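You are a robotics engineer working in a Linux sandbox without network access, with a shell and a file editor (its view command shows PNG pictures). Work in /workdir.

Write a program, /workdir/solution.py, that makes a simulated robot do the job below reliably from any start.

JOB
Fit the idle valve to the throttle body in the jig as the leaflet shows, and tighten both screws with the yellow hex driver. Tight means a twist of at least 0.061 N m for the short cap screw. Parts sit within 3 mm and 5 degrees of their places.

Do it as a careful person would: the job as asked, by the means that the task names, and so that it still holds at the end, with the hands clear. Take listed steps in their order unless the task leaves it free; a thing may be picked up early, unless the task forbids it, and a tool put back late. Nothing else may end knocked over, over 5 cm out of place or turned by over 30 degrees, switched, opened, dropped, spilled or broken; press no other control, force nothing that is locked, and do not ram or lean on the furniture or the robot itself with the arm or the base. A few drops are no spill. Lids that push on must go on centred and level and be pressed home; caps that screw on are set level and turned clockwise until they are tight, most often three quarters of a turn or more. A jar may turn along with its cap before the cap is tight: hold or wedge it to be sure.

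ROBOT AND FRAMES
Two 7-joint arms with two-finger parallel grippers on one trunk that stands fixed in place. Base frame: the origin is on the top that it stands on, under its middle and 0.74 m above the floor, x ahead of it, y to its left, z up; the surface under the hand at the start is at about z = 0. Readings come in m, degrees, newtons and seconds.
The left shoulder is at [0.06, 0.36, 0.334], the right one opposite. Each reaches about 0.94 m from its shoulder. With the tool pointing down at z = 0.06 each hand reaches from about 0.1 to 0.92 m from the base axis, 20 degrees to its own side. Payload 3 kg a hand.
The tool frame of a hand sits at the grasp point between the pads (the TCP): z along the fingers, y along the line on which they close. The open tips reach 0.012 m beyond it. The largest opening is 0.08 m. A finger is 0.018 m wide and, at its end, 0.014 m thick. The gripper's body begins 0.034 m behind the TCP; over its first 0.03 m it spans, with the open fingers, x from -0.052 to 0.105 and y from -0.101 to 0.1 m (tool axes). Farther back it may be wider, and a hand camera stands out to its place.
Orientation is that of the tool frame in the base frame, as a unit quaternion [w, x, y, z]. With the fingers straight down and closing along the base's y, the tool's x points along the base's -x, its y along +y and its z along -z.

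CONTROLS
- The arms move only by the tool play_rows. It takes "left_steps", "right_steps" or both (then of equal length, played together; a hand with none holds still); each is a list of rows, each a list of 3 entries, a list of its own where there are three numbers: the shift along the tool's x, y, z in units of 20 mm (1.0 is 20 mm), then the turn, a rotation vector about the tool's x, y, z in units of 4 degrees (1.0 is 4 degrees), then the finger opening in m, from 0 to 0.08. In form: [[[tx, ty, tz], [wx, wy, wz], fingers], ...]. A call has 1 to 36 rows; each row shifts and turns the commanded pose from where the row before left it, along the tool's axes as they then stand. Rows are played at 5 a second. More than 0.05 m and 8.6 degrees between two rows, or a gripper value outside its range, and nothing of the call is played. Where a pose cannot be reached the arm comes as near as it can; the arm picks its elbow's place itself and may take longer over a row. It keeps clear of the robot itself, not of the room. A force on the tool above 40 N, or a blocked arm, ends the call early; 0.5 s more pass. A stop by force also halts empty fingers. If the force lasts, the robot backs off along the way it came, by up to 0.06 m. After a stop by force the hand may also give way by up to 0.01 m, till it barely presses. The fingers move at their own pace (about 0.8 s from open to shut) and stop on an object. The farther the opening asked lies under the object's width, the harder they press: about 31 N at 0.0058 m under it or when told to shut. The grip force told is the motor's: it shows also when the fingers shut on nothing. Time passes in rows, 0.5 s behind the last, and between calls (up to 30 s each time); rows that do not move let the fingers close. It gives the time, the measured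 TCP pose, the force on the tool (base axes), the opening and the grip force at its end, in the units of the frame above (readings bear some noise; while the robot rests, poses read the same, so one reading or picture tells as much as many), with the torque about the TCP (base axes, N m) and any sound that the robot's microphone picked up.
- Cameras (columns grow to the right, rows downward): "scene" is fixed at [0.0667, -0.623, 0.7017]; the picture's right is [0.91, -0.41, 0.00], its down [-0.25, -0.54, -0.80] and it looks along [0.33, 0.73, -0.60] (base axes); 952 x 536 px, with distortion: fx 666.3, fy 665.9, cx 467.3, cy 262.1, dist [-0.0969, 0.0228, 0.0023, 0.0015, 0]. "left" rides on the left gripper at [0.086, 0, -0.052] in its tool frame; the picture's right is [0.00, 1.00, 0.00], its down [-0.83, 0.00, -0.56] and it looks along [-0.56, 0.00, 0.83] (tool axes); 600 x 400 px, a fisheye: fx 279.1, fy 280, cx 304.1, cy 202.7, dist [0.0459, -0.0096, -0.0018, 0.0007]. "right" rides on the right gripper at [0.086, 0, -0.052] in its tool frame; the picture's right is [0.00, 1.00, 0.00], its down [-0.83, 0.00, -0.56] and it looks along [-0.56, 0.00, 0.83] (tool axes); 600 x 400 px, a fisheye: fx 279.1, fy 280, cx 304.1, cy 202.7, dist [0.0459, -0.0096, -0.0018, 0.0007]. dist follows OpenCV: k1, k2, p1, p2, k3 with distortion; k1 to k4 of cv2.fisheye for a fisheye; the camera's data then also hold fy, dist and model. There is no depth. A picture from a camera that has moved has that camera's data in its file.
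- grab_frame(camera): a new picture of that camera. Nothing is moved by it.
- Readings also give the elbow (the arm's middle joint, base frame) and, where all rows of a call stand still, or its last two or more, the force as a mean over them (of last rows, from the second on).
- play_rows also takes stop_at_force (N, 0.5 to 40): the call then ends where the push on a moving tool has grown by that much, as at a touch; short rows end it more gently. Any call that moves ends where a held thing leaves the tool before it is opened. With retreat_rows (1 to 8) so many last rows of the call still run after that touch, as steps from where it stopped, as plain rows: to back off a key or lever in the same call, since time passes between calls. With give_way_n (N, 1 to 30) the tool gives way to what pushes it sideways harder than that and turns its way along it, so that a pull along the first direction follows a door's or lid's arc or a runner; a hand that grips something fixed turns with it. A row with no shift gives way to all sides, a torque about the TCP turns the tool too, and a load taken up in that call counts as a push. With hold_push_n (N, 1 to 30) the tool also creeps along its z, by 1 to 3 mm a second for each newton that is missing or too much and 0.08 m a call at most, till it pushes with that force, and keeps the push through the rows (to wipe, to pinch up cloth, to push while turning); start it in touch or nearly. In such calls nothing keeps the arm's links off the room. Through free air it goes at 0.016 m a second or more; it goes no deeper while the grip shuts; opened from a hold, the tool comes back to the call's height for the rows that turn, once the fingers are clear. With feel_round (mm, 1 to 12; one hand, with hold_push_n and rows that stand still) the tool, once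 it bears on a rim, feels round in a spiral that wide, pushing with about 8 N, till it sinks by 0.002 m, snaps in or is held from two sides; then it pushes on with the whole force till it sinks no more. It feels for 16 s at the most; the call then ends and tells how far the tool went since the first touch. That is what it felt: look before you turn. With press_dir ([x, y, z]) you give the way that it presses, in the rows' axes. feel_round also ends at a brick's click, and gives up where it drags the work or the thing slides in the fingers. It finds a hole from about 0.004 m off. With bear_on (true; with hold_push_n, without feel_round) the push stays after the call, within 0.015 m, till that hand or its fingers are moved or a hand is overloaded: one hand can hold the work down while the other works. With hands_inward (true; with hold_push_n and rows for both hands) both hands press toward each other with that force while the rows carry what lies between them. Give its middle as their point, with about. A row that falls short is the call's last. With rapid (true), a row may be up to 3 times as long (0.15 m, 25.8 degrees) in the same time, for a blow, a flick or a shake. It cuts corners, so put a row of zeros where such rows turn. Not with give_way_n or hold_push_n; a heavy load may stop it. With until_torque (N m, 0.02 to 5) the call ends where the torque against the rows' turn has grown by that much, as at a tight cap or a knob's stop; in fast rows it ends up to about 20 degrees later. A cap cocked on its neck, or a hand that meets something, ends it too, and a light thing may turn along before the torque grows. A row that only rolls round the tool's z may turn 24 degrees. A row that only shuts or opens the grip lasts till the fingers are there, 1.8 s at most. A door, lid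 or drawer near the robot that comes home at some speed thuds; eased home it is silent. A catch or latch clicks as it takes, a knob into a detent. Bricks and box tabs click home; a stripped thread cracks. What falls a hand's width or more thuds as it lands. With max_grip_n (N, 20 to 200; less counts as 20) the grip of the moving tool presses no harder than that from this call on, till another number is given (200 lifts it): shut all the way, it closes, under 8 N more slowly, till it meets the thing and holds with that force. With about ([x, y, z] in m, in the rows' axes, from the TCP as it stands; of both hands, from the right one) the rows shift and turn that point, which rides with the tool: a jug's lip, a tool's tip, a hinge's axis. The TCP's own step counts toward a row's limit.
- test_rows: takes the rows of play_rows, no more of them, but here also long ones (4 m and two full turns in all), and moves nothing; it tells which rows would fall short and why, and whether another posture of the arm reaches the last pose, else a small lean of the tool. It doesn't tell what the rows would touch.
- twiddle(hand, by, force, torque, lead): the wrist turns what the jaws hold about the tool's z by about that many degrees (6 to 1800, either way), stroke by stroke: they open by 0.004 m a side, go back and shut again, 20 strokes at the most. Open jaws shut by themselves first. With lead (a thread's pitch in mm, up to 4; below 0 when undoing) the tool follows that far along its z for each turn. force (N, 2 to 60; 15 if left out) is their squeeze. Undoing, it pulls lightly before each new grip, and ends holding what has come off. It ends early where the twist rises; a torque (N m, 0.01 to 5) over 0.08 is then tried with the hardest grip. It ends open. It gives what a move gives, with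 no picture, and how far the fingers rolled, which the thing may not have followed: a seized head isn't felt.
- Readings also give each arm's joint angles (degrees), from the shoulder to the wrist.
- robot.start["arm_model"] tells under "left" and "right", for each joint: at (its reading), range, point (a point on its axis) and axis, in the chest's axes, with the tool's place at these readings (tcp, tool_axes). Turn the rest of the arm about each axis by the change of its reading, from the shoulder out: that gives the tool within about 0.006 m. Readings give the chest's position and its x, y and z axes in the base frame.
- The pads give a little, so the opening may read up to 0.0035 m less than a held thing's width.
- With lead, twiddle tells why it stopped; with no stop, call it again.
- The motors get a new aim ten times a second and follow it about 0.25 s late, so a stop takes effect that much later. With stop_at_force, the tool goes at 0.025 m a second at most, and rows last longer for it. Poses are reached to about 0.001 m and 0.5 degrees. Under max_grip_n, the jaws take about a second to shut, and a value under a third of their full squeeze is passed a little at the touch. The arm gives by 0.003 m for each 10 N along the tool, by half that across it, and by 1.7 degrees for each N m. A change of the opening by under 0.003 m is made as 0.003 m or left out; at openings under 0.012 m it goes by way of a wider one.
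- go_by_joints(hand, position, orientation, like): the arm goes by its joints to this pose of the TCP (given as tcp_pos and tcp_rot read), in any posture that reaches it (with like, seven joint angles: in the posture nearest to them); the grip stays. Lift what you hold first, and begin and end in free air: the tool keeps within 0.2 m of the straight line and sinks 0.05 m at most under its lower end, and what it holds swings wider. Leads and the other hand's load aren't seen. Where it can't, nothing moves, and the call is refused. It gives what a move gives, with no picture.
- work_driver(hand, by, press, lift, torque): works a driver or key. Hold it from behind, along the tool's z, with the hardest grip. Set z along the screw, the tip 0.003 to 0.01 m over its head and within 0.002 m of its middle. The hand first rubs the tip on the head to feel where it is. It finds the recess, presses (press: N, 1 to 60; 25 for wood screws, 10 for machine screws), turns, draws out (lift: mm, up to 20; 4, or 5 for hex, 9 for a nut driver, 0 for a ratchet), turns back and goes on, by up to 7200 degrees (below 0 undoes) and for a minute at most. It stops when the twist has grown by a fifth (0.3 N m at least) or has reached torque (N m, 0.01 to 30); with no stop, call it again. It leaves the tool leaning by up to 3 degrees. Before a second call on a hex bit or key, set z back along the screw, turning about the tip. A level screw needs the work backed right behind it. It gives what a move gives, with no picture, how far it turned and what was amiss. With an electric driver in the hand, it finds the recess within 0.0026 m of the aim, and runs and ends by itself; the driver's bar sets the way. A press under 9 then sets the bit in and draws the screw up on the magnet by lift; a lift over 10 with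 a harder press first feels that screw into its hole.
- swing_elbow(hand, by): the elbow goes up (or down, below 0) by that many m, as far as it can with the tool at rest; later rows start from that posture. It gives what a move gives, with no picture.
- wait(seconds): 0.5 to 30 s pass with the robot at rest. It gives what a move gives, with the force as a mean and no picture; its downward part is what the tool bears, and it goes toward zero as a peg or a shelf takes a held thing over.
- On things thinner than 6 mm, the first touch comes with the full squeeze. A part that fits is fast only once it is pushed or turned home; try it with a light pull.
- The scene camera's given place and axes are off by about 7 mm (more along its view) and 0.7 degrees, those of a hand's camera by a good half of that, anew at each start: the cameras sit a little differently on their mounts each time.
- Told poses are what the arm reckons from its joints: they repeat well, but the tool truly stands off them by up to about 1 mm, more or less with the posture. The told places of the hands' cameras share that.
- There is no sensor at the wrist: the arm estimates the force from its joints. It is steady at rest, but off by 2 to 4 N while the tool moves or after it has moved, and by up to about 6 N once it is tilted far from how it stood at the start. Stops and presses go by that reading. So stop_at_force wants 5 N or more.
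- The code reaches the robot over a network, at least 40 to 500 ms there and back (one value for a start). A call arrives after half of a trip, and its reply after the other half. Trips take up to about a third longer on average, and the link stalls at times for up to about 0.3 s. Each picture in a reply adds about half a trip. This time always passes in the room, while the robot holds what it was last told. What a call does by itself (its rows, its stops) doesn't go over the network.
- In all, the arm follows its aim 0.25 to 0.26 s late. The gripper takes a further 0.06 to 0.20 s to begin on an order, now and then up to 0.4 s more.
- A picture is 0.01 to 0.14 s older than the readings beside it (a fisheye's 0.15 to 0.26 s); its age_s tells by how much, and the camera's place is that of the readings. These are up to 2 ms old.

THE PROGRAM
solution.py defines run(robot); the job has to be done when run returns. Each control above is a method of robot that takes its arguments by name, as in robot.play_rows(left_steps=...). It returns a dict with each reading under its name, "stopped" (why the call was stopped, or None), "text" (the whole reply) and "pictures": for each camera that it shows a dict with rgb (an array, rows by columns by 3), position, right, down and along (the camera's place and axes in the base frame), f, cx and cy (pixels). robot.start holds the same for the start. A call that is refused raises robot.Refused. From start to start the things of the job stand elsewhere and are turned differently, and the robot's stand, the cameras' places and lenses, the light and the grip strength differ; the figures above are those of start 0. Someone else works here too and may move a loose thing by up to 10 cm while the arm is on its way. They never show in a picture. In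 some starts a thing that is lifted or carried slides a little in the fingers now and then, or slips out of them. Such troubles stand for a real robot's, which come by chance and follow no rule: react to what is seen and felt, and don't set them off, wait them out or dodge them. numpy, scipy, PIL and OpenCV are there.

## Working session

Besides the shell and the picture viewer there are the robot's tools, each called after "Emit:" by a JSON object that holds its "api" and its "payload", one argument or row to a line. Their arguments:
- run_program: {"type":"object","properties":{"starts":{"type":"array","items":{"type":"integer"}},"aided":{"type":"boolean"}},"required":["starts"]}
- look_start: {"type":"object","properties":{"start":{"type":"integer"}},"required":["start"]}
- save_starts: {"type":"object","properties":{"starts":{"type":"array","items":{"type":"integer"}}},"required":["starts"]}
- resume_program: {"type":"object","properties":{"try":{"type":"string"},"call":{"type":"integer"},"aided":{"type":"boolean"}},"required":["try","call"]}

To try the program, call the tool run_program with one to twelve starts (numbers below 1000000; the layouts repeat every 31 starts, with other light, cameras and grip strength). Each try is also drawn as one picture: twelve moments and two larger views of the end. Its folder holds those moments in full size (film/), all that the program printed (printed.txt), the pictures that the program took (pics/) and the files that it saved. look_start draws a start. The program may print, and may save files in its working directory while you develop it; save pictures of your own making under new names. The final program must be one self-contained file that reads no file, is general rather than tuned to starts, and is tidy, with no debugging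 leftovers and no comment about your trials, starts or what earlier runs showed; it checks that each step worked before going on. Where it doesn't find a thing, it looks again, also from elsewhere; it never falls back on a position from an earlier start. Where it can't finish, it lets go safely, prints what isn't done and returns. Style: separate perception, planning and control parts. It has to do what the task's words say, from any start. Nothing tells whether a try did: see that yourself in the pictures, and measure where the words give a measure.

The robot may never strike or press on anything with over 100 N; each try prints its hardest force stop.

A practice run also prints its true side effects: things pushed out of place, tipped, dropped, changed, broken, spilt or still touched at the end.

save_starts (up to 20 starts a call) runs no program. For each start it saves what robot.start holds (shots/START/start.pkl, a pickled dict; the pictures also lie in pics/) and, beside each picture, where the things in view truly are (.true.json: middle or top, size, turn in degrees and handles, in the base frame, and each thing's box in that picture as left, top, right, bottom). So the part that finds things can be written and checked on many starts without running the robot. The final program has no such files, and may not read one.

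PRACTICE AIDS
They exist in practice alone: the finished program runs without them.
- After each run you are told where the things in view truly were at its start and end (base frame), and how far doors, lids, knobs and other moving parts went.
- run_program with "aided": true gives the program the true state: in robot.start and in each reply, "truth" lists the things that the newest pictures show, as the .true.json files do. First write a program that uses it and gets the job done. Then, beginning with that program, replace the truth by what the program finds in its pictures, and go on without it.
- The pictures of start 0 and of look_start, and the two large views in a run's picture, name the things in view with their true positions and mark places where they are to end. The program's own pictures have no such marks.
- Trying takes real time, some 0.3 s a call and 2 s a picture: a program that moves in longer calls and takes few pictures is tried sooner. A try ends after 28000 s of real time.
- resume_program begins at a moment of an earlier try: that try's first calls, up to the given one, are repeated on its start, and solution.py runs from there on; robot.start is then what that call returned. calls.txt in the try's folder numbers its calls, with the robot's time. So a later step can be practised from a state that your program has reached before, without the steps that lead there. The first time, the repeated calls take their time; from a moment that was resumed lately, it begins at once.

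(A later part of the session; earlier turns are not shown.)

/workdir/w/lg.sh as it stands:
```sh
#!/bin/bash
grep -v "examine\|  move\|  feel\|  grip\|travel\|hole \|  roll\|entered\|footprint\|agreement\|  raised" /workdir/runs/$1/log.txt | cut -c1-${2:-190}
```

Emit:
{"api": "run_program", "payload": {
  "starts": [71,55,37,34]
}}

```text
start 71: the program ran to its end; ended at 1132 s after 500 calls; force stops 0; side effects: idle driver is still touched; picture: runs/043_start71/film.png
truly, at the start (base frame, m): valve slide middle [0.139, -0.066, 0.012], turned -135.0 degrees; stepper motor middle [0.37, -0.108, 0.03], turned 38.0 degrees; retaining plate middle [0.19, 0.075, 0.016], turned -90.0 degrees; short cap screw middle [0.159, -0.181, 0.003], turned 88.0 degrees; short cap screw middle [0.228, -0.29, 0.003], turned -26.0 degrees; small hex driver middle [0.3, -0.385, 0.08], turned -90.0 degrees; idle valve leaflet middle [0.539, -0.264, 0.133], turned -99.0 degrees
truly, at the end (base frame, m): stepper motor middle [0.26, -0.125, 0.117], turned 40.0 degrees; retaining plate middle [0.26, -0.125, 0.107], turned -89.0 degrees; short cap screw middle [0.26, -0.101, 0.104], turned 23.0 degrees; short cap screw middle [0.26, -0.149, 0.104], turned -42.0 degrees; small hex driver middle [0.236, 0.7, 0.322], turned -25.0 degrees
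Moving the screw to the open table first.
Moving the screw to the open table first.
Setback in putting it down: the hand does not get to the seat
Setback in putting it down: the hand does not get to the seat
Setback in putting it down: the hand does not get to the seat
Giving up: what is held could not be put down. Not done: putting the driver back.
steps 6 calls 500 pics 73 t 1131 real 1090

start 55: the program ran to its end; ended at 1705 s after 875 calls; force stops 0; side effects: none; picture: runs/043_start55/film.png
truly, at the start (base frame, m): valve slide middle [0.387, 0.21, 0.012], turned -88.0 degrees; stepper motor middle [0.16, -0.121, 0.03], turned -131.0 degrees; retaining plate middle [0.245, 0.074, 0.016], turned -91.0 degrees; short cap screw middle [0.353, -0.077, 0.015], turned -180.0 degrees; short cap screw middle [0.109, -0.161, 0.003], turned -43.0 degrees; idle valve leaflet middle [0.509, -0.049, 0.133], turned -88.0 degrees; small hex driver middle [0.35, -0.385, 0.08], turned -90.0 degrees
truly, at the end (base frame, m): stepper motor middle [0.31, -0.125, 0.117], turned -130.0 degrees; retaining plate middle [0.31, -0.124, 0.107], turned -90.0 degrees; small hex driver middle [0.35, -0.385, 0.08], turned -90.0 degrees
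Moving the screw to the open table first.
Setback with the screw: it slipped out of the fingers
Moving the screw to the open table first.
Setback with the screw: the fingers closed to 0.0 mm
Looking for the screw again.
Looking for the screw again.
Looking for the screw again.
Setback with the screw: no hand gets at it
Looking for the screw again.
Looking for the screw again.
Looking for the screw again.
Looking for the screw again.
Looking for the screw again.
Giving up: the screw was not found. Not done: putting in the screws, tightening the screws, putting the driver
steps 4 calls 875 pics 209 t 1705 real 1445

start 37: the program ran to its end; ended at 1110 s after 569 calls; force stops 0; side effects: none; picture: runs/043_start37/film.png
truly, at the start (base frame, m): valve slide middle [0.297, -0.008, 0.012], turned 121.0 degrees; stepper motor middle [0.354, 0.168, 0.03], turned -80.0 degrees; retaining plate middle [0.24, -0.025, 0.016], turned -90.0 degrees; short cap screw middle [0.358, -0.392, 0.003], turned -2.0 degrees; short cap screw middle [0.193, -0.255, 0.003], turned 39.0 degrees; idle valve leaflet middle [0.511, -0.155, 0.133], turned -80.0 degrees; small hex driver middle [0.35, -0.485, 0.08], turned -90.0 degrees
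truly, at the end (base frame, m): stepper motor middle [0.31, -0.225, 0.117], turned -94.0 degrees; retaining plate middle [0.31, -0.225, 0.107], turned -91.0 degrees; small hex driver middle [0.35, -0.485, 0.08], turned -89.0 degrees
Moving the screw to the open table first.
Setback with the screw: the screw is no longer there
Looking for the screw again.
steps 7 calls 569 pics 88 t 1110 real 1129

start 34: the program ran to its end; ended at 1194 s after 637 calls; force stops 0; side effects: none; picture: runs/043_start34/film.png
truly, at the start (base frame, m): valve slide middle [0.317, -0.065, 0.012], turned 53.0 degrees; stepper motor middle [0.406, 0.013, 0.03], turned -17.0 degrees; retaining plate middle [0.24, 0.025, 0.016], turned -90.0 degrees; short cap screw middle [0.363, -0.05, 0.003], turned 134.0 degrees; short cap screw middle [0.205, -0.258, 0.003], turned -68.0 degrees; small hex driver middle [0.35, -0.435, 0.08], turned -90.0 degrees; idle valve leaflet middle [0.558, -0.305, 0.133], turned -96.0 degrees
truly, at the end (base frame, m): stepper motor middle [0.31, -0.175, 0.117], turned -45.0 degrees; retaining plate middle [0.31, -0.175, 0.107], turned -91.0 degrees; short cap screw middle [0.31, -0.151, 0.104], turned 34.0 degrees; short cap screw middle [0.31, -0.199, 0.104], turned -19.0 degrees; small hex driver middle [0.351, -0.435, 0.08], turned -90.0 degrees
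Moving the screw to the open table first.
Setback with the screw: it slipped out of the fingers
Looking for the screw again.
Setback with the screw: it slipped out of the fingers
Looking for the screw again.
Moving the screw to the open table first.
steps 7 calls 637 pics 108 t 1194 real 1188
```

```bash
cd /workdir && w/lg.sh 043_start71 200 | tail -45; grep -n "roll 9\|roll -4\|proof" runs/043_start{71,37,34}/log.txt | sed 's/held.*gap/ /' | cut -c1-140 | tail -60
```

```text
[c181 t390 r438] PRINT Moving the screw to the open table first.
[c181 t390 r438] plan screw ('left', 'cost 4.0', 'open 31', 'grip', array([ -2.88, -10.31,  10.5 ]), 'lean -31', 'tilt 0', 'pickcost 4.0') 14s
[c193 t426 r455] last look [-0.51 -2.24 -0.  ] like 0.41
[c200 t440 r464] seat [184.84 228.85   3.27] ax[56.5  5.9  7.2] x96 cost 0.6 0s
[c213 t467 r484] inspect screw [184.77 229.08   2.09] ax[56.7  4.1  7.4] x94 5s
[c213 t467 r488] plan screw ('right', 'cost 4.8', 'open 20', 'grip', array([-20.2 ,   0.  ,  10.41]), 'lean -84', 'tilt 1', 'pickcost 1.2') 4s
[c224 t494 r501] last look [-1.28  1.63 -0.  ] like 0.55
[c231 t508 r510] seat [ 0.  24.1 97.5] ax[-0.   0.  57.3] x90 cost 3.5 0s
[c243 t532 r534] held screw like 0.60 views 2 at [ -0.43  23.38 122.36] ax[ 0.2 -0.9 57.3] x90 change [-0.89  0.15  1.    0.05 -0.88  0.  ] 0.8s
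[c258 t562 r554] seated screw like 0.61 at [ 0.02 24.25 97.94] ax[-0.  -0.6 57.3] x90 0.3s
[c265 t576 r570] inspect screw [ -25.37 -158.27    2.15] ax[-42.6 -38.    4.7] x-48 16s
[c265 t576 r570] plan screw None 0s
[c265 t576 r578] PRINT Moving the screw to the open table first.
[c265 t576 r578] plan screw ('left', 'cost 6.1', 'open 49', 'grip', array([ 5.15,  0.54, 11.95]), 'lean 85', 'tilt 1', 'pickcost 6.1') 8s
[c276 t614 r597] last look [ 0.14 -1.88 -0.  ] like 0.46
[c283 t628 r607] seat [193.   240.09   3.62] ax[ 11.7 -55.9   4.7] x12 cost 0.6 0s
[c295 t654 r628] inspect screw [195.71 232.22   2.49] ax[  4.5 -56.6   7.3] x5 6s
[c295 t654 r630] plan screw ('left', 'cost 6.0', 'open 20', 'grip', array([ 6.25,  0.  , 23.1 ]), 'lean 42', 'tilt 41', 'pickcost 1.3') 3s
[c299 t666 r637] last look [ 0.06  0.3  -0.  ] like 0.44
[c306 t680 r646] seat [  0.  -24.1  97.5] ax[-0.   0.  57.3] x120 cost 3.2 0s
[c325 t722 r689] held screw like 0.45 views 2 at [  0.1  -24.43 121.37] ax[-0.1  0.2 57.3] x120 change [-0.13  0.08 -0.51 -0.06  0.18 -0.01] 1.0s
[c351 t772 r720] seated screw like 0.61 at [  0.02 -24.33  97.9 ] ax[-0.1  0.5 57.3] x120 0.4s
[c351 t772 r720] PRINT Done: putting in the screws.
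[c356 t780 r727] seated driver like 0.64 at [  40.31 -260.22    4.88] ax[-0.1 -0.  57.3] x90 0.4s
[c356 t780 r727] plan driver ('left', 'cost 4.9', 'open 39', 'grip', array([ -0. ,   0. , 124.5]), 'lean -0', 'tilt 0', 'pickcost 4.0') 0s
[c367 t804 r739] last look [ 0.46 -0.13  0.  ] like 0.56
[c374 t818 r748] seat [ -0.    24.1  118.34] ax[-0.   0.  57.3] x-105 cost 0.8 0s
[c384 t837 r771] held driver like 0.45 views 2 at [ -0.26  24.08 130.53] ax[-0.2 -0.2 57.3] x-133 change [-0.05 -0.23  0.19 -0.14  0.19  0.06] 1.2s
[c387 t842 r778] held driver like 0.50 views 2 at [ -0.13  23.59 130.71] ax[-0.2  0.3 57.3] x47 change [-0.43 -0.27  0.49 -0.14 -0.19  0.69] 1.4s
[c387 t842 r778] lined up bias [-0.05 -0.25  0.  ] load [  0.27  -0.37 123.83] screw [ 0.  24.1 97.5] ax[-0.   0.  57.3] x90
[c389 t850 r783] felt head 119.9
[c433 t968 r913] proof True head 114.7
[c434 t970 r915] seat [ -0.   -24.1  118.34] ax[-0.   0.  57.3] x-60 cost 0.8 0s
[c445 t990 r938] held driver like 0.61 views 2 at [ -0.13 -24.51 129.67] ax[ 0.4 -0.1 57.3] x-137 change [ 0.54  0.56 -0.14  0.31 -0.29 -0.35] 1.1s
[c448 t995 r946] held driver like 0.48 views 2 at [ -0.44 -25.8  129.22] ax[-0.4 -0.3 57.3] x43 change [-1.25 -0.13 -0.14 -0.08 -0.2  -0.18] 1.2s
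[c448 t995 r946] lined up bias [-0.41 -0.47 -0.  ] load [  0.36   0.13 124.12] screw [  0.  -24.1  97.5] ax[-0.   0.  57.3] x120
[c450 t1002 r951] felt head 119.3
[c494 t1118 r1077] proof True head 114.0
[c495 t1120 r1079] PRINT Done: tightening the screws.
[c497 t1124 r1084] PRINT Setback in putting it down: the hand does not get to the seat
[c497 t1124 r1084] PRINT Setback in putting it down: the hand does not get to the seat
[c497 t1124 r1084] PRINT Setback in putting it down: the hand does not get to the seat
[c500 t1131 r1090] PRINT Giving up: what is held could not be put down. Not done: putting the driver back.
[c500 t1131 r1090] END NoneType: None

runs/043_start71/log.txt:331:[c428 t962 r905]   roll 9 False   26.8 tw 0.35 J7 59
runs/043_start71/log.txt:332:[c429 t964 r907]   roll -4 False   26.8 tw 0.10 J7 62
runs/043_start71/log.txt:333:[c430 t965 r908]   roll 9 False   26.8 tw 0.37 J7 54
runs/043_start71/log.txt:334:[c431 t966 r910]   roll -4 False   26.8 tw -0.02 J7 57
runs/043_start71/log.txt:335:[c432 t967 r911]   roll 9 False   26.8 tw 0.44 J7 49
runs/043_start71/log.txt:336:[c433 t968 r913]   roll -4 False   26.8 tw 0.03 J7 52
runs/043_start71/log.txt:337:[c433 t968 r913] proof True head 114.7
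runs/043_start71/log.txt:400:[c489 t1112 r1067]   roll 9 False   26.8 tw 0.27 J7 63
runs/043_start71/log.txt:401:[c490 t1113 r1069]   roll -4 False   26.8 tw 0.02 J7 66
runs/043_start71/log.txt:402:[c491 t1114 r1071]   roll 9 False   26.8 tw 0.32 J7 58
runs/043_start71/log.txt:403:[c492 t1115 r1073]   roll -4 False   26.8 tw -0.01 J7 61
runs/043_start71/log.txt:404:[c493 t1116 r1075]   roll 9 False   26.8 tw 0.40 J7 53
runs/043_start71/log.txt:405:[c494 t1118 r1077]   roll -4 False   26.8 tw 0.03 J7 56
runs/043_start71/log.txt:406:[c494 t1118 r1077] proof True head 114.0
runs/043_start37/log.txt:345:[c445 t863 r856]   roll 9 False   26.8 tw 0.79 J7 -108
runs/043_start37/log.txt:346:[c446 t864 r857]   roll -4 False   26.8 tw 0.26 J7 -110
runs/043_start37/log.txt:347:[c447 t865 r858]   roll 9 False   26.8 tw 0.89 J7 -103
runs/043_start37/log.txt:348:[c448 t866 r860]   roll -4 False   27.1 tw 0.18 J7 -106
runs/043_start37/log.txt:349:[c448 t866 r860] proof True head 114.7
runs/043_start37/log.txt:354:[c454 t878 r872]   roll 9 False   26.8 tw 0.11 J7 -23
runs/043_start37/log.txt:374:[c478 t932 r941]   roll 9 False   26.8 tw 0.09 J7 -113
runs/043_start37/log.txt:375:[c479 t933 r942]   roll -4 False   26.8 tw 0.10 J7 -117
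runs/043_start37/log.txt:376:[c480 t934 r943]   roll 9 False   26.8 tw -0.02 J7 -109
runs/043_start37/log.txt:377:[c481 t935 r944]   roll -4 False   26.8 tw 0.17 J7 -112
runs/043_start37/log.txt:378:[c482 t936 r945]   roll 9 False   26.8 tw 0.01 J7 -105
runs/043_start37/log.txt:379:[c483 t936 r945]   roll -4 False   26.8 tw 0.11 J7 -108
runs/043_start37/log.txt:380:[c484 t937 r946]   roll 9 False   26.8 tw 0.12 J7 -101
runs/043_start37/log.txt:381:[c485 t938 r947]   roll -4 False   26.8 tw 0.12 J7 -104
runs/043_start37/log.txt:382:[c486 t939 r948]   roll 9 False   26.8 tw 0.25 J7 -96
runs/043_start37/log.txt:383:[c487 t940 r949]   roll -4 False   26.8 tw 0.21 J7 -100
runs/043_start37/log.txt:384:[c488 t940 r951]   roll 9 False   26.8 tw 0.39 J7 -92
runs/043_start37/log.txt:385:[c489 t941 r952]   roll -4 False   26.8 tw 0.28 J7 -96
runs/043_start37/log.txt:386:[c490 t942 r953]   roll 9 False   26.8 tw 0.04 J7 -88
runs/043_start37/log.txt:387:[c491 t943 r954]   roll -4 False   26.8 tw 0.08 J7 -91
runs/043_start37/log.txt:388:[c492 t944 r955]   roll 9 False   26.8 tw 0.31 J7 -84
runs/043_start37/log.txt:389:[c493 t945 r956]   roll -4 False   26.8 tw 0.23 J7 -88
runs/043_start37/log.txt:390:[c493 t945 r956] proof False head 118.0
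runs/043_start37/log.txt:431:[c526 t1031 r1057]   roll 9 False   26.8 tw 0.55 J7 63
runs/043_start37/log.txt:432:[c527 t1032 r1059]   roll -4 False   26.8 tw 0.08 J7 60
runs/043_start37/log.txt:433:[c528 t1033 r1060]   roll 9 False   26.8 tw 0.57 J7 67
runs/043_start37/log.txt:434:[c529 t1034 r1062]   roll -4 False   26.8 tw 0.27 J7 64
runs/043_start37/log.txt:435:[c529 t1034 r1062] proof True head 113.2
runs/043_start34/log.txt:440:[c533 t979 r955]   roll 9 False   26.9 tw -0.09 J7 -135
runs/043_start34/log.txt:441:[c534 t980 r956]   roll -4 False   26.9 tw -0.04 J7 -138
runs/043_start34/log.txt:442:[c535 t980 r957]   roll 9 False   26.9 tw 0.22 J7 -131
runs/043_start34/log.txt:443:[c536 t981 r958]   roll -4 False   26.9 tw -0.07 J7 -134
runs/043_start34/log.txt:444:[c537 t982 r960]   roll 9 False   26.9 tw 0.26 J7 -127
runs/043_start34/log.txt:445:[c538 t983 r961]   roll -4 False   26.9 tw -0.08 J7 -130
runs/043_start34/log.txt:446:[c538 t983 r961] proof True head 112.8
runs/043_start34/log.txt:512:[c599 t1124 r1126]   roll 9 False   26.9 tw 0.30 J7 -87
runs/043_start34/log.txt:513:[c600 t1125 r1127]   roll -4 False   26.9 tw -0.09 J7 -90
runs/043_start34/log.txt:514:[c601 t1126 r1129]   roll 9 False   26.9 tw 0.34 J7 -83
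runs/043_start34/log.txt:515:[c602 t1126 r1130]   roll -4 False   26.9 tw -0.05 J7 -86
runs/043_start34/log.txt:516:[c602 t1126 r1130] proof True head 112.9
```

```bash
cd /workdir && w/lg.sh 043_start55 200 | awk '/fitting the plate/{f=1} f' | head -70
```

```text
[c187 t379 r419] PRINT Done: fitting the plate.
[c192 t388 r427] inspect screw [-193.53  -29.18    2.52] ax[-39.6 -41.1   5. ] x-44 8s
[c192 t388 r427] plan screw None 1s
[c192 t388 r441] PRINT Moving the screw to the open table first.
[c192 t388 r441] plan screw ('left', 'cost 4.8', 'open 57', 'grip', array([ 5.71,  4.19, 10.66]), 'lean 84', 'tilt 1', 'pickcost 4.8') 13s
[c204 t418 r455] last look [-0.47 -0.99 -0.  ] like 0.55
[c211 t431 r463] seat [ 83.27 449.92   3.64] ax[ 15.8 -54.8   5. ] x16 cost 1.3 0s
[c215 t439 r469] STOP play_rows stopped in row 7 (left hand): the held thing left the tool; the commanded pose is now the measured one
[c216 t441 r470] PRINT Setback with the screw: it slipped out of the fingers
[c226 t459 r486] inspect screw [40.36 37.67 14.37] ax[19.8 53.7 -0.4] x160 13s
[c226 t459 r486] plan screw None 0s
[c226 t459 r494] PRINT Moving the screw to the open table first.
[c226 t459 r494] plan screw ('right', 'cost 16.3', 'open 75', 'grip', array([ 1.43,  2.14, 20.05]), 'lean 45', 'tilt 45', 'pickcost 16.3') 8s
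[c230 t479 r504] last look [-0.23  0.9   0.  ] like 0.23
[c237 t491 r511] PRINT Setback with the screw: the fingers closed to 0.0 mm
[c248 t511 r532] inspect screw None 18s
[c248 t511 r532] PRINT Looking for the screw again.
[c281 t571 r580] stock [('screw', [377.0, 350.0, 4.0]), ('screw', [16.0, -50.0, 2.0])] 9s
[c288 t590 r592] inspect screw [ 73.08 465.42   2.81] ax[-19.5  53.6   5.7] x-160 12s
[c288 t590 r595] plan screw ('left', 'cost 6.8', 'open 20', 'grip', array([-20.2 ,   0.  ,  10.41]), 'lean -84', 'tilt 0', 'pickcost 1.9') 3s
[c292 t601 r601] last look [-0.27  0.41  0.  ] like 0.33
[c299 t614 r610] seat [ 0.  24.1 97.5] ax[-0.   0.  57.3] x75 cost 4.6 0s
[c307 t630 r630] held screw like 0.46 views 2 at [ -1.29  23.7  121.05] ax[ 0.2 -0.2 57.3] x75 change [-0.82  0.88 -0.19  0.04 -0.01  0.01] 0.9s
[c321 t656 r648] seated screw like 0.56 at [ 0.06 24.04 98.15] ax[ 0.3 -0.7 57.3] x75 0.4s
[c332 t676 r662] inspect screw None 14s
[c332 t676 r662] PRINT Looking for the screw again.
[c360 t722 r702] stock [('screw', [53.0, 5.0, 3.0])] 9s
[c368 t742 r716] inspect screw None 13s
[c374 t751 r724] inspect screw None 8s
[c384 t770 r739] inspect screw None 15s
[c384 t770 r739] PRINT Looking for the screw again.
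[c412 t817 r779] stock [('screw', [54.0, -15.0, 3.0])] 8s
[c418 t834 r789] inspect screw None 11s
[c433 t860 r805] inspect screw None 15s
[c451 t893 r829] inspect screw [ 14.77 -32.29  14.47] ax[  3.7 -56.9   5.1] x4 24s
[c451 t893 r829] plan screw None 0s
[c451 t893 r837] PRINT Setback with the screw: no hand gets at it
[c457 t916 r847] PRINT Looking for the screw again.
[c485 t960 r888] stock [] 9s
[c502 t998 r917] inspect screw None 29s
[c513 t1024 r931] inspect screw None 14s
[c513 t1024 r933] inspect screw None 2s
[c513 t1024 r933] PRINT Looking for the screw again.
[c543 t1075 r975] stock [] 8s
[c549 t1092 r991] inspect screw None 17s
[c557 t1112 r1013] inspect screw None 22s
[c563 t1135 r1027] inspect screw None 14s
[c563 t1135 r1027] PRINT Looking for the screw again.
[c642 t1257 r1118] stock [('screw', [636.0, 155.0, 3.0])] 11s
[c646 t1275 r1128] inspect screw None 10s
[c658 t1298 r1144] inspect screw None 16s
[c671 t1322 r1160] inspect screw None 16s
[c671 t1322 r1160] PRINT Looking for the screw again.
[c750 t1446 r1251] stock [('screw', [512.0, 170.0, 4.0])] 12s
[c754 t1464 r1262] inspect screw None 11s
[c758 t1472 r1268] inspect screw None 6s
[c768 t1492 r1286] inspect screw None 18s
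[c768 t1492 r1286] PRINT Looking for the screw again.
[c845 t1621 r1385] stock [('screw', [325.0, -398.0, 2.0])] 14s
[c853 t1650 r1412] inspect screw None 26s
[c863 t1678 r1429] inspect screw None 17s
[c871 t1696 r1441] inspect screw None 13s
[c871 t1696 r1441] PRINT Giving up: the screw was not found. Not done: putting in the screws, tightening the screws, putting the driver back.
[c875 t1705 r1445] END NoneType: None
```

```bash
cd /workdir && cat src/b_models.py; ls runs/043_start55/*.jpg | sed 's/.*\///' | tr '\n' ' '; cat w/cat.py
```

```text
# ======================================================================================
# Models: the parts, the fixtures and the hand. Solids with a colour are looked for in
# pictures; those without one are only kept clear of.
# ======================================================================================

def lozenge():
    points = np.vstack([circle(18.5, corners=64), circle(9, 24), circle(9, -24)]).astype(np.float32)
    return cv2.convexHull(points)[:, 0]


# Each part has its origin at its lower end and its z upward, as it stands when fitted.
SLIDE = Thing("slide", [rod(8, (0, 23.8), "brass"), hole(3, (0, 0, 23.8))], 1.5 * MM)
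MOTOR = Thing("motor", [rod(1.6, (0, 8.5), "any"), rod(7.6, (8.5, 14.4), "black"), rod(15.4, (14.4, 18.3), "any"),
                        rod(11.4, (18.3, 41.8), "brass"), rod(9.4, (41.8, 60), "black")], 2 * MM)
PLATE = Thing("plate", [Solid(lozenge(), 0, 4 * MM, "black"), hole(11.8, (0, 0, 4), "any"),
                        hole(2.7, (24, 0, 4), "any"), hole(2.7, (-24, 0, 4), "any")], 2 * MM)
SCREW = Thing("screw", [rod(2.45, (0, 15.8), "steel"), rod(4.1, (15.8, 20.8), "any"), hole(2.3, (0, 0, 20.8), "any")], 1.2 * MM)
DRIVER = Thing("driver", [rod(2.1, (0, 66), "black"), rod(8, (66, 78), "any"), rod(12, (78, 85), None, corners=6),
                          rod(15.5, (85, 147), "brass", corners=6), rod(11, (147, 151.9), None, corners=6),
                          hole(8.5, (0, 0, 152), "black")], 3 * MM)

# How a loose part may rest (degrees by which its axis leans), and the colour that gives it away.
RESTS = {"slide": (0, 90, 180), "motor": (0, 99, 180), "plate": (0,), "screw": (84,), "driver": (90,)}
TELLTALE = {"slide": "brass", "motor": "brass", "plate": "black", "screw": "steel", "driver": "brass"}


@dataclass(frozen=True)
class Neck:
    """A stretch by which a part can be held. Heights are in mm along the part's own z."""
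    width: float
    span: tuple
    bare: tuple                         # the pads keep above the first height, and better above the second
    top: float                          # the palm keeps above this height
    spins: range = range(0, 360, 15)    # about its z, which put its y on the line that the pads close on
    leans: tuple = range(-84, 85, 14)   # of the fingers against its z
    slack: float = 2.8                  # how much less than its width the opening may read


NECKS = {
    "slide": [Neck(16, (0, 23.8), (8, 13), 23.8, leans=(-84, -70, -56, -28, -14, 0, 14, 28, 56, 70, 84))],
    "motor": [Neck(18.8, (41.8, 60), (43, 44), 60), Neck(22.8, (18.3, 41.8), (20, 22), 60)],
    "plate": [Neck(37, (0, 4), (-2.5, -2), 42, range(0, 360, 180), range(-12, 13, 6))],
    "screw": [Neck(8.2, (15.8, 20.8), (6, 11), 20.8)],
    "driver": [Neck(31, (90, 145), (86, 87), 152, slack=7)],
}
OVERTURNING = {     # by which a part that stands on its head can be tipped onto its side
    "slide": [Neck(16, (0, 23.8), (-20, -19), 23.8, leans=range(150, 211, 10))],
    "motor": [Neck(22.8, (18.3, 41.8), (20, 22), 60, leans=range(150, 211, 10))],
}
WORKING_GRIP = Neck(27, (113, 132), (86, 87), 152, range(0, 360, 60), range(1))

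# The fixtures are bolted down in one pattern. Its origin lies on the table, under the valve's bore.
BOSS_TOP, POST_TOP, POST_Y = 101.5, 105.4, 24.1     # mm
PLATE_TOP, STAND_TOP = (POST_TOP + 4) * MM, 50 * MM
STAND = shift(np.array([40, -260, 4]) * MM) @ turn(Z, 90)   # the driver's pose in its stand
JIG = Thing("jig", [
    box((-50.3, 63.7), (-85, 85), (0, 12), "base"),
    *[rod(6.4, (12, 13), "metal", (x, y, 0)) for x in (-41, 56) for y in (-76.2, 76.2)],
    *[rod(5, (13, 18), None, (x, y, 0), corners=8) for x in (-41, 56) for y in (-76.2, 76.2)],
    box((34, 49), (-35, 35), (12, 72), "any"),
    box((27, 34), (-31, 31), (16, 74)),
    rod(24, (-25, 27), None, (0, 0, 46), X, 16), rod(20, (-41, -25), None, (0, 0, 46), X, 16),
    rod(9, (-31, 39), None, (-10, 0, 46), Y, 12), rod(18.5, (39, 47), None, (-10, 0, 46), Y, 16),
    rod(5, (47, 51), None, (-10, 0, 46), Y, 8),
    box((-26, 6), (-44, -30), (34, 58)), box((-40, -26), (-43, -31), (39, 52)),
    rod(16.1, (62, BOSS_TOP), "metal"), hole(8.2, (0, 0, BOSS_TOP)),
    *[rod(6.6, (50, POST_TOP), "metal", (0, y, 0)) for y in (-POST_Y, POST_Y)],
    *[hole(2.45, (0, y, POST_TOP)) for y in (-POST_Y, POST_Y)],
], 2.5 * MM)
HOLDERS = Thing("holders", [
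    box((7, 53), (148, 292), (0, 3), "metal"), box((7, 53), (164.5, 275.5), (3, 21), "metal"),
    hole(8.3, (30, 185, 21)), hole(8.3, (30, 255, 21)),
    box((-94, -46), (152, 248), (0, 3), "metal"),
    box((-90, -50), (181, 186), (3, 14), "metal"), box((-90, -50), (214, 219), (3, 14), "metal"),
    box((-90, -50), (-252, -148), (0, 3), "metal"), box((-90, -50), (-236.5, -163.5), (3, 20), "metal"),
    hole(2.8, (-70, -222, 20)), hole(2.8, (-70, -178, 20)),
    box((20, 60), (-291, -229), (0, 3), "metal"), box((20, 60), (-275, -245), (3, 50), "metal"),
    hole(2.8, (40, -260, 50)),
    *[rod(4.2, (3, 6.5), None, (x, y, 0), corners=8) for x, ys in (
        (30, (156, 284)), (-70, (160, 240, -156, -244)), (40, (-237, -283))) for y in ys],
])

# The leaflet leans back along its x from its lower edge, whose middle is its origin.
LEAFLET = Thing("leaflet", [Solid(np.array(profile) * MM, -half * MM, half * MM, colour, turn(X, 90))
                            for profile, half, colour in (([(0, 0), (3, 0), (152, 265), (149, 265)], 210, "any"),
                                                          ([(1, 0), (193, 0), (153, 264), (150, 264)], 209, None))], 8 * MM)
TABLE = Thing("table", [box((-1500, 1500), (-1500, 1500), (-300, 0))])
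TABLE_TINT = np.array([0.64, 1, 1.27])
TABLE_REACH = (0.36, 0.61)      # from the bore, to within a little of the table's edges
NEAR_EDGE = 0.01                # parts are looked for ahead of this x
GANTRY = Thing("gantry", [box((385, 900), (-1500, 1500), (0, 1500))])     # the posts and the sign on its far edge
MAST = Thing("mast", [rod(51, (0, 48), corners=16), rod(44, (48, 87), corners=12), box((-102, 73), (-30, 30), (86, 110)),
                      rod(32, (110, 400), corners=12), rod(50, (400, 1000), corners=12)])
UNSEEN = Thing("unseen", [box((100, 1000), (-900, 900), (0, 275)), box((640, 1000), (-1500, 1500), (0, 1500))])
UNSEEN_PARTS = Thing("unseen", [box((100, 1000), (-900, 900), (0, 75))])

SIDES = ("left", "right")
CAMERA = aligned(np.array([-0.5627, 0, 0.8266]), (0.086, 0, -0.052), Y)
WIDE_OPEN = 0.08
PAD = np.array([[x, 0, z] for x in (-9, 9) for z in (-7, 12)]) * MM
PALM = Thing("palm", [
    box((-22, 22), (-101, 101), (-60, -34)), box((-32, 32), (-101, 101), (-100, -55)),
    box((-52, -22), (-17, 17), (-85, -42)), box((67, 105), (-15, 15), (-81, -48)),
    box((30, 80), (-10, 10), (-105, -65)), rod(45, (-160, -100), corners=12),
    rod(30, (-147, -103), at=(42, 42, 0), corners=12),
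])


@functools.lru_cache(maxsize=None)
def fingers(opening):
    half = max(opening / 2 / MM, 0.01)
    return Thing("fingers", [solid for way in (-1, 1) for solid in (
        box((-9, 9), (way * half, way * (half + 14)), (-7, 12)),
        box((-10.5, 10.5), (way * (half + 4), way * (half + 19)), (-15, -7)),
        box((-10.5, 10.5), (way * (half + 4), way * (half + 26)), (-34, -15)))])


def limb(start, end, radius):
    """A stretch of an arm, with some room to spare at both ends."""
    length = np.linalg.norm(end - start)
    return Solid(circle(radius / MM, corners=12), -0.7 * radius, length + 0.7 * radius, None, aligned(end - start, start))


d0060_insp_slide.jpg d0083_held_slide.jpg d0097_bore.jpg d0103_insp_motor.jpg d0129_held_motor.jpg d0143_seat_motor.jpg d0147_insp_plate.jpg d0173_held_plate.jpg d0187_seat_plate.jpg d0192_insp_screw.jpg d0226_insp_screw.jpg d0248_insp_screw.jpg d0288_insp_screw.jpg d0307_held_screw.jpg d0321_seat_screw.jpg d0332_insp_screw.jpg d0368_insp_screw.jpg d0374_insp_screw.jpg d0384_insp_screw.jpg d0418_insp_screw.jpg d0433_insp_screw.jpg d0451_insp_screw.jpg d0502_insp_screw.jpg d0513_insp_screw.jpg d0549_insp_screw.jpg d0557_insp_screw.jpg d0563_insp_screw.jpg d0646_insp_screw.jpg d0658_insp_screw.jpg d0671_insp_screw.jpg d0754_insp_screw.jpg d0758_insp_screw.jpg d0768_insp_screw.jpg d0853_insp_screw.jpg d0863_insp_screw.jpg d0871_insp_screw.jpg import sys,cv2,glob,numpy as np
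run=sys.argv[1]; ims=[]
for n in sys.argv[2:]:
    for f in sorted(glob.glob(f'/workdir/runs/{run}/d{n}*.jpg')):
        im=cv2.imread(f); ims+=[im[:,k:k+300] for k in range(0,im.shape[1],300)]
w=min(len(ims),5 if len(ims) in (5,9,10) or len(ims)>12 else 4)
while len(ims)%w: ims.append(0*ims[0])
cv2.imwrite('/workdir/w/a.jpg',np.vstack([np.hstack(ims[i:i+w]) for i in range(0,len(ims),w)]),[1,90])
```

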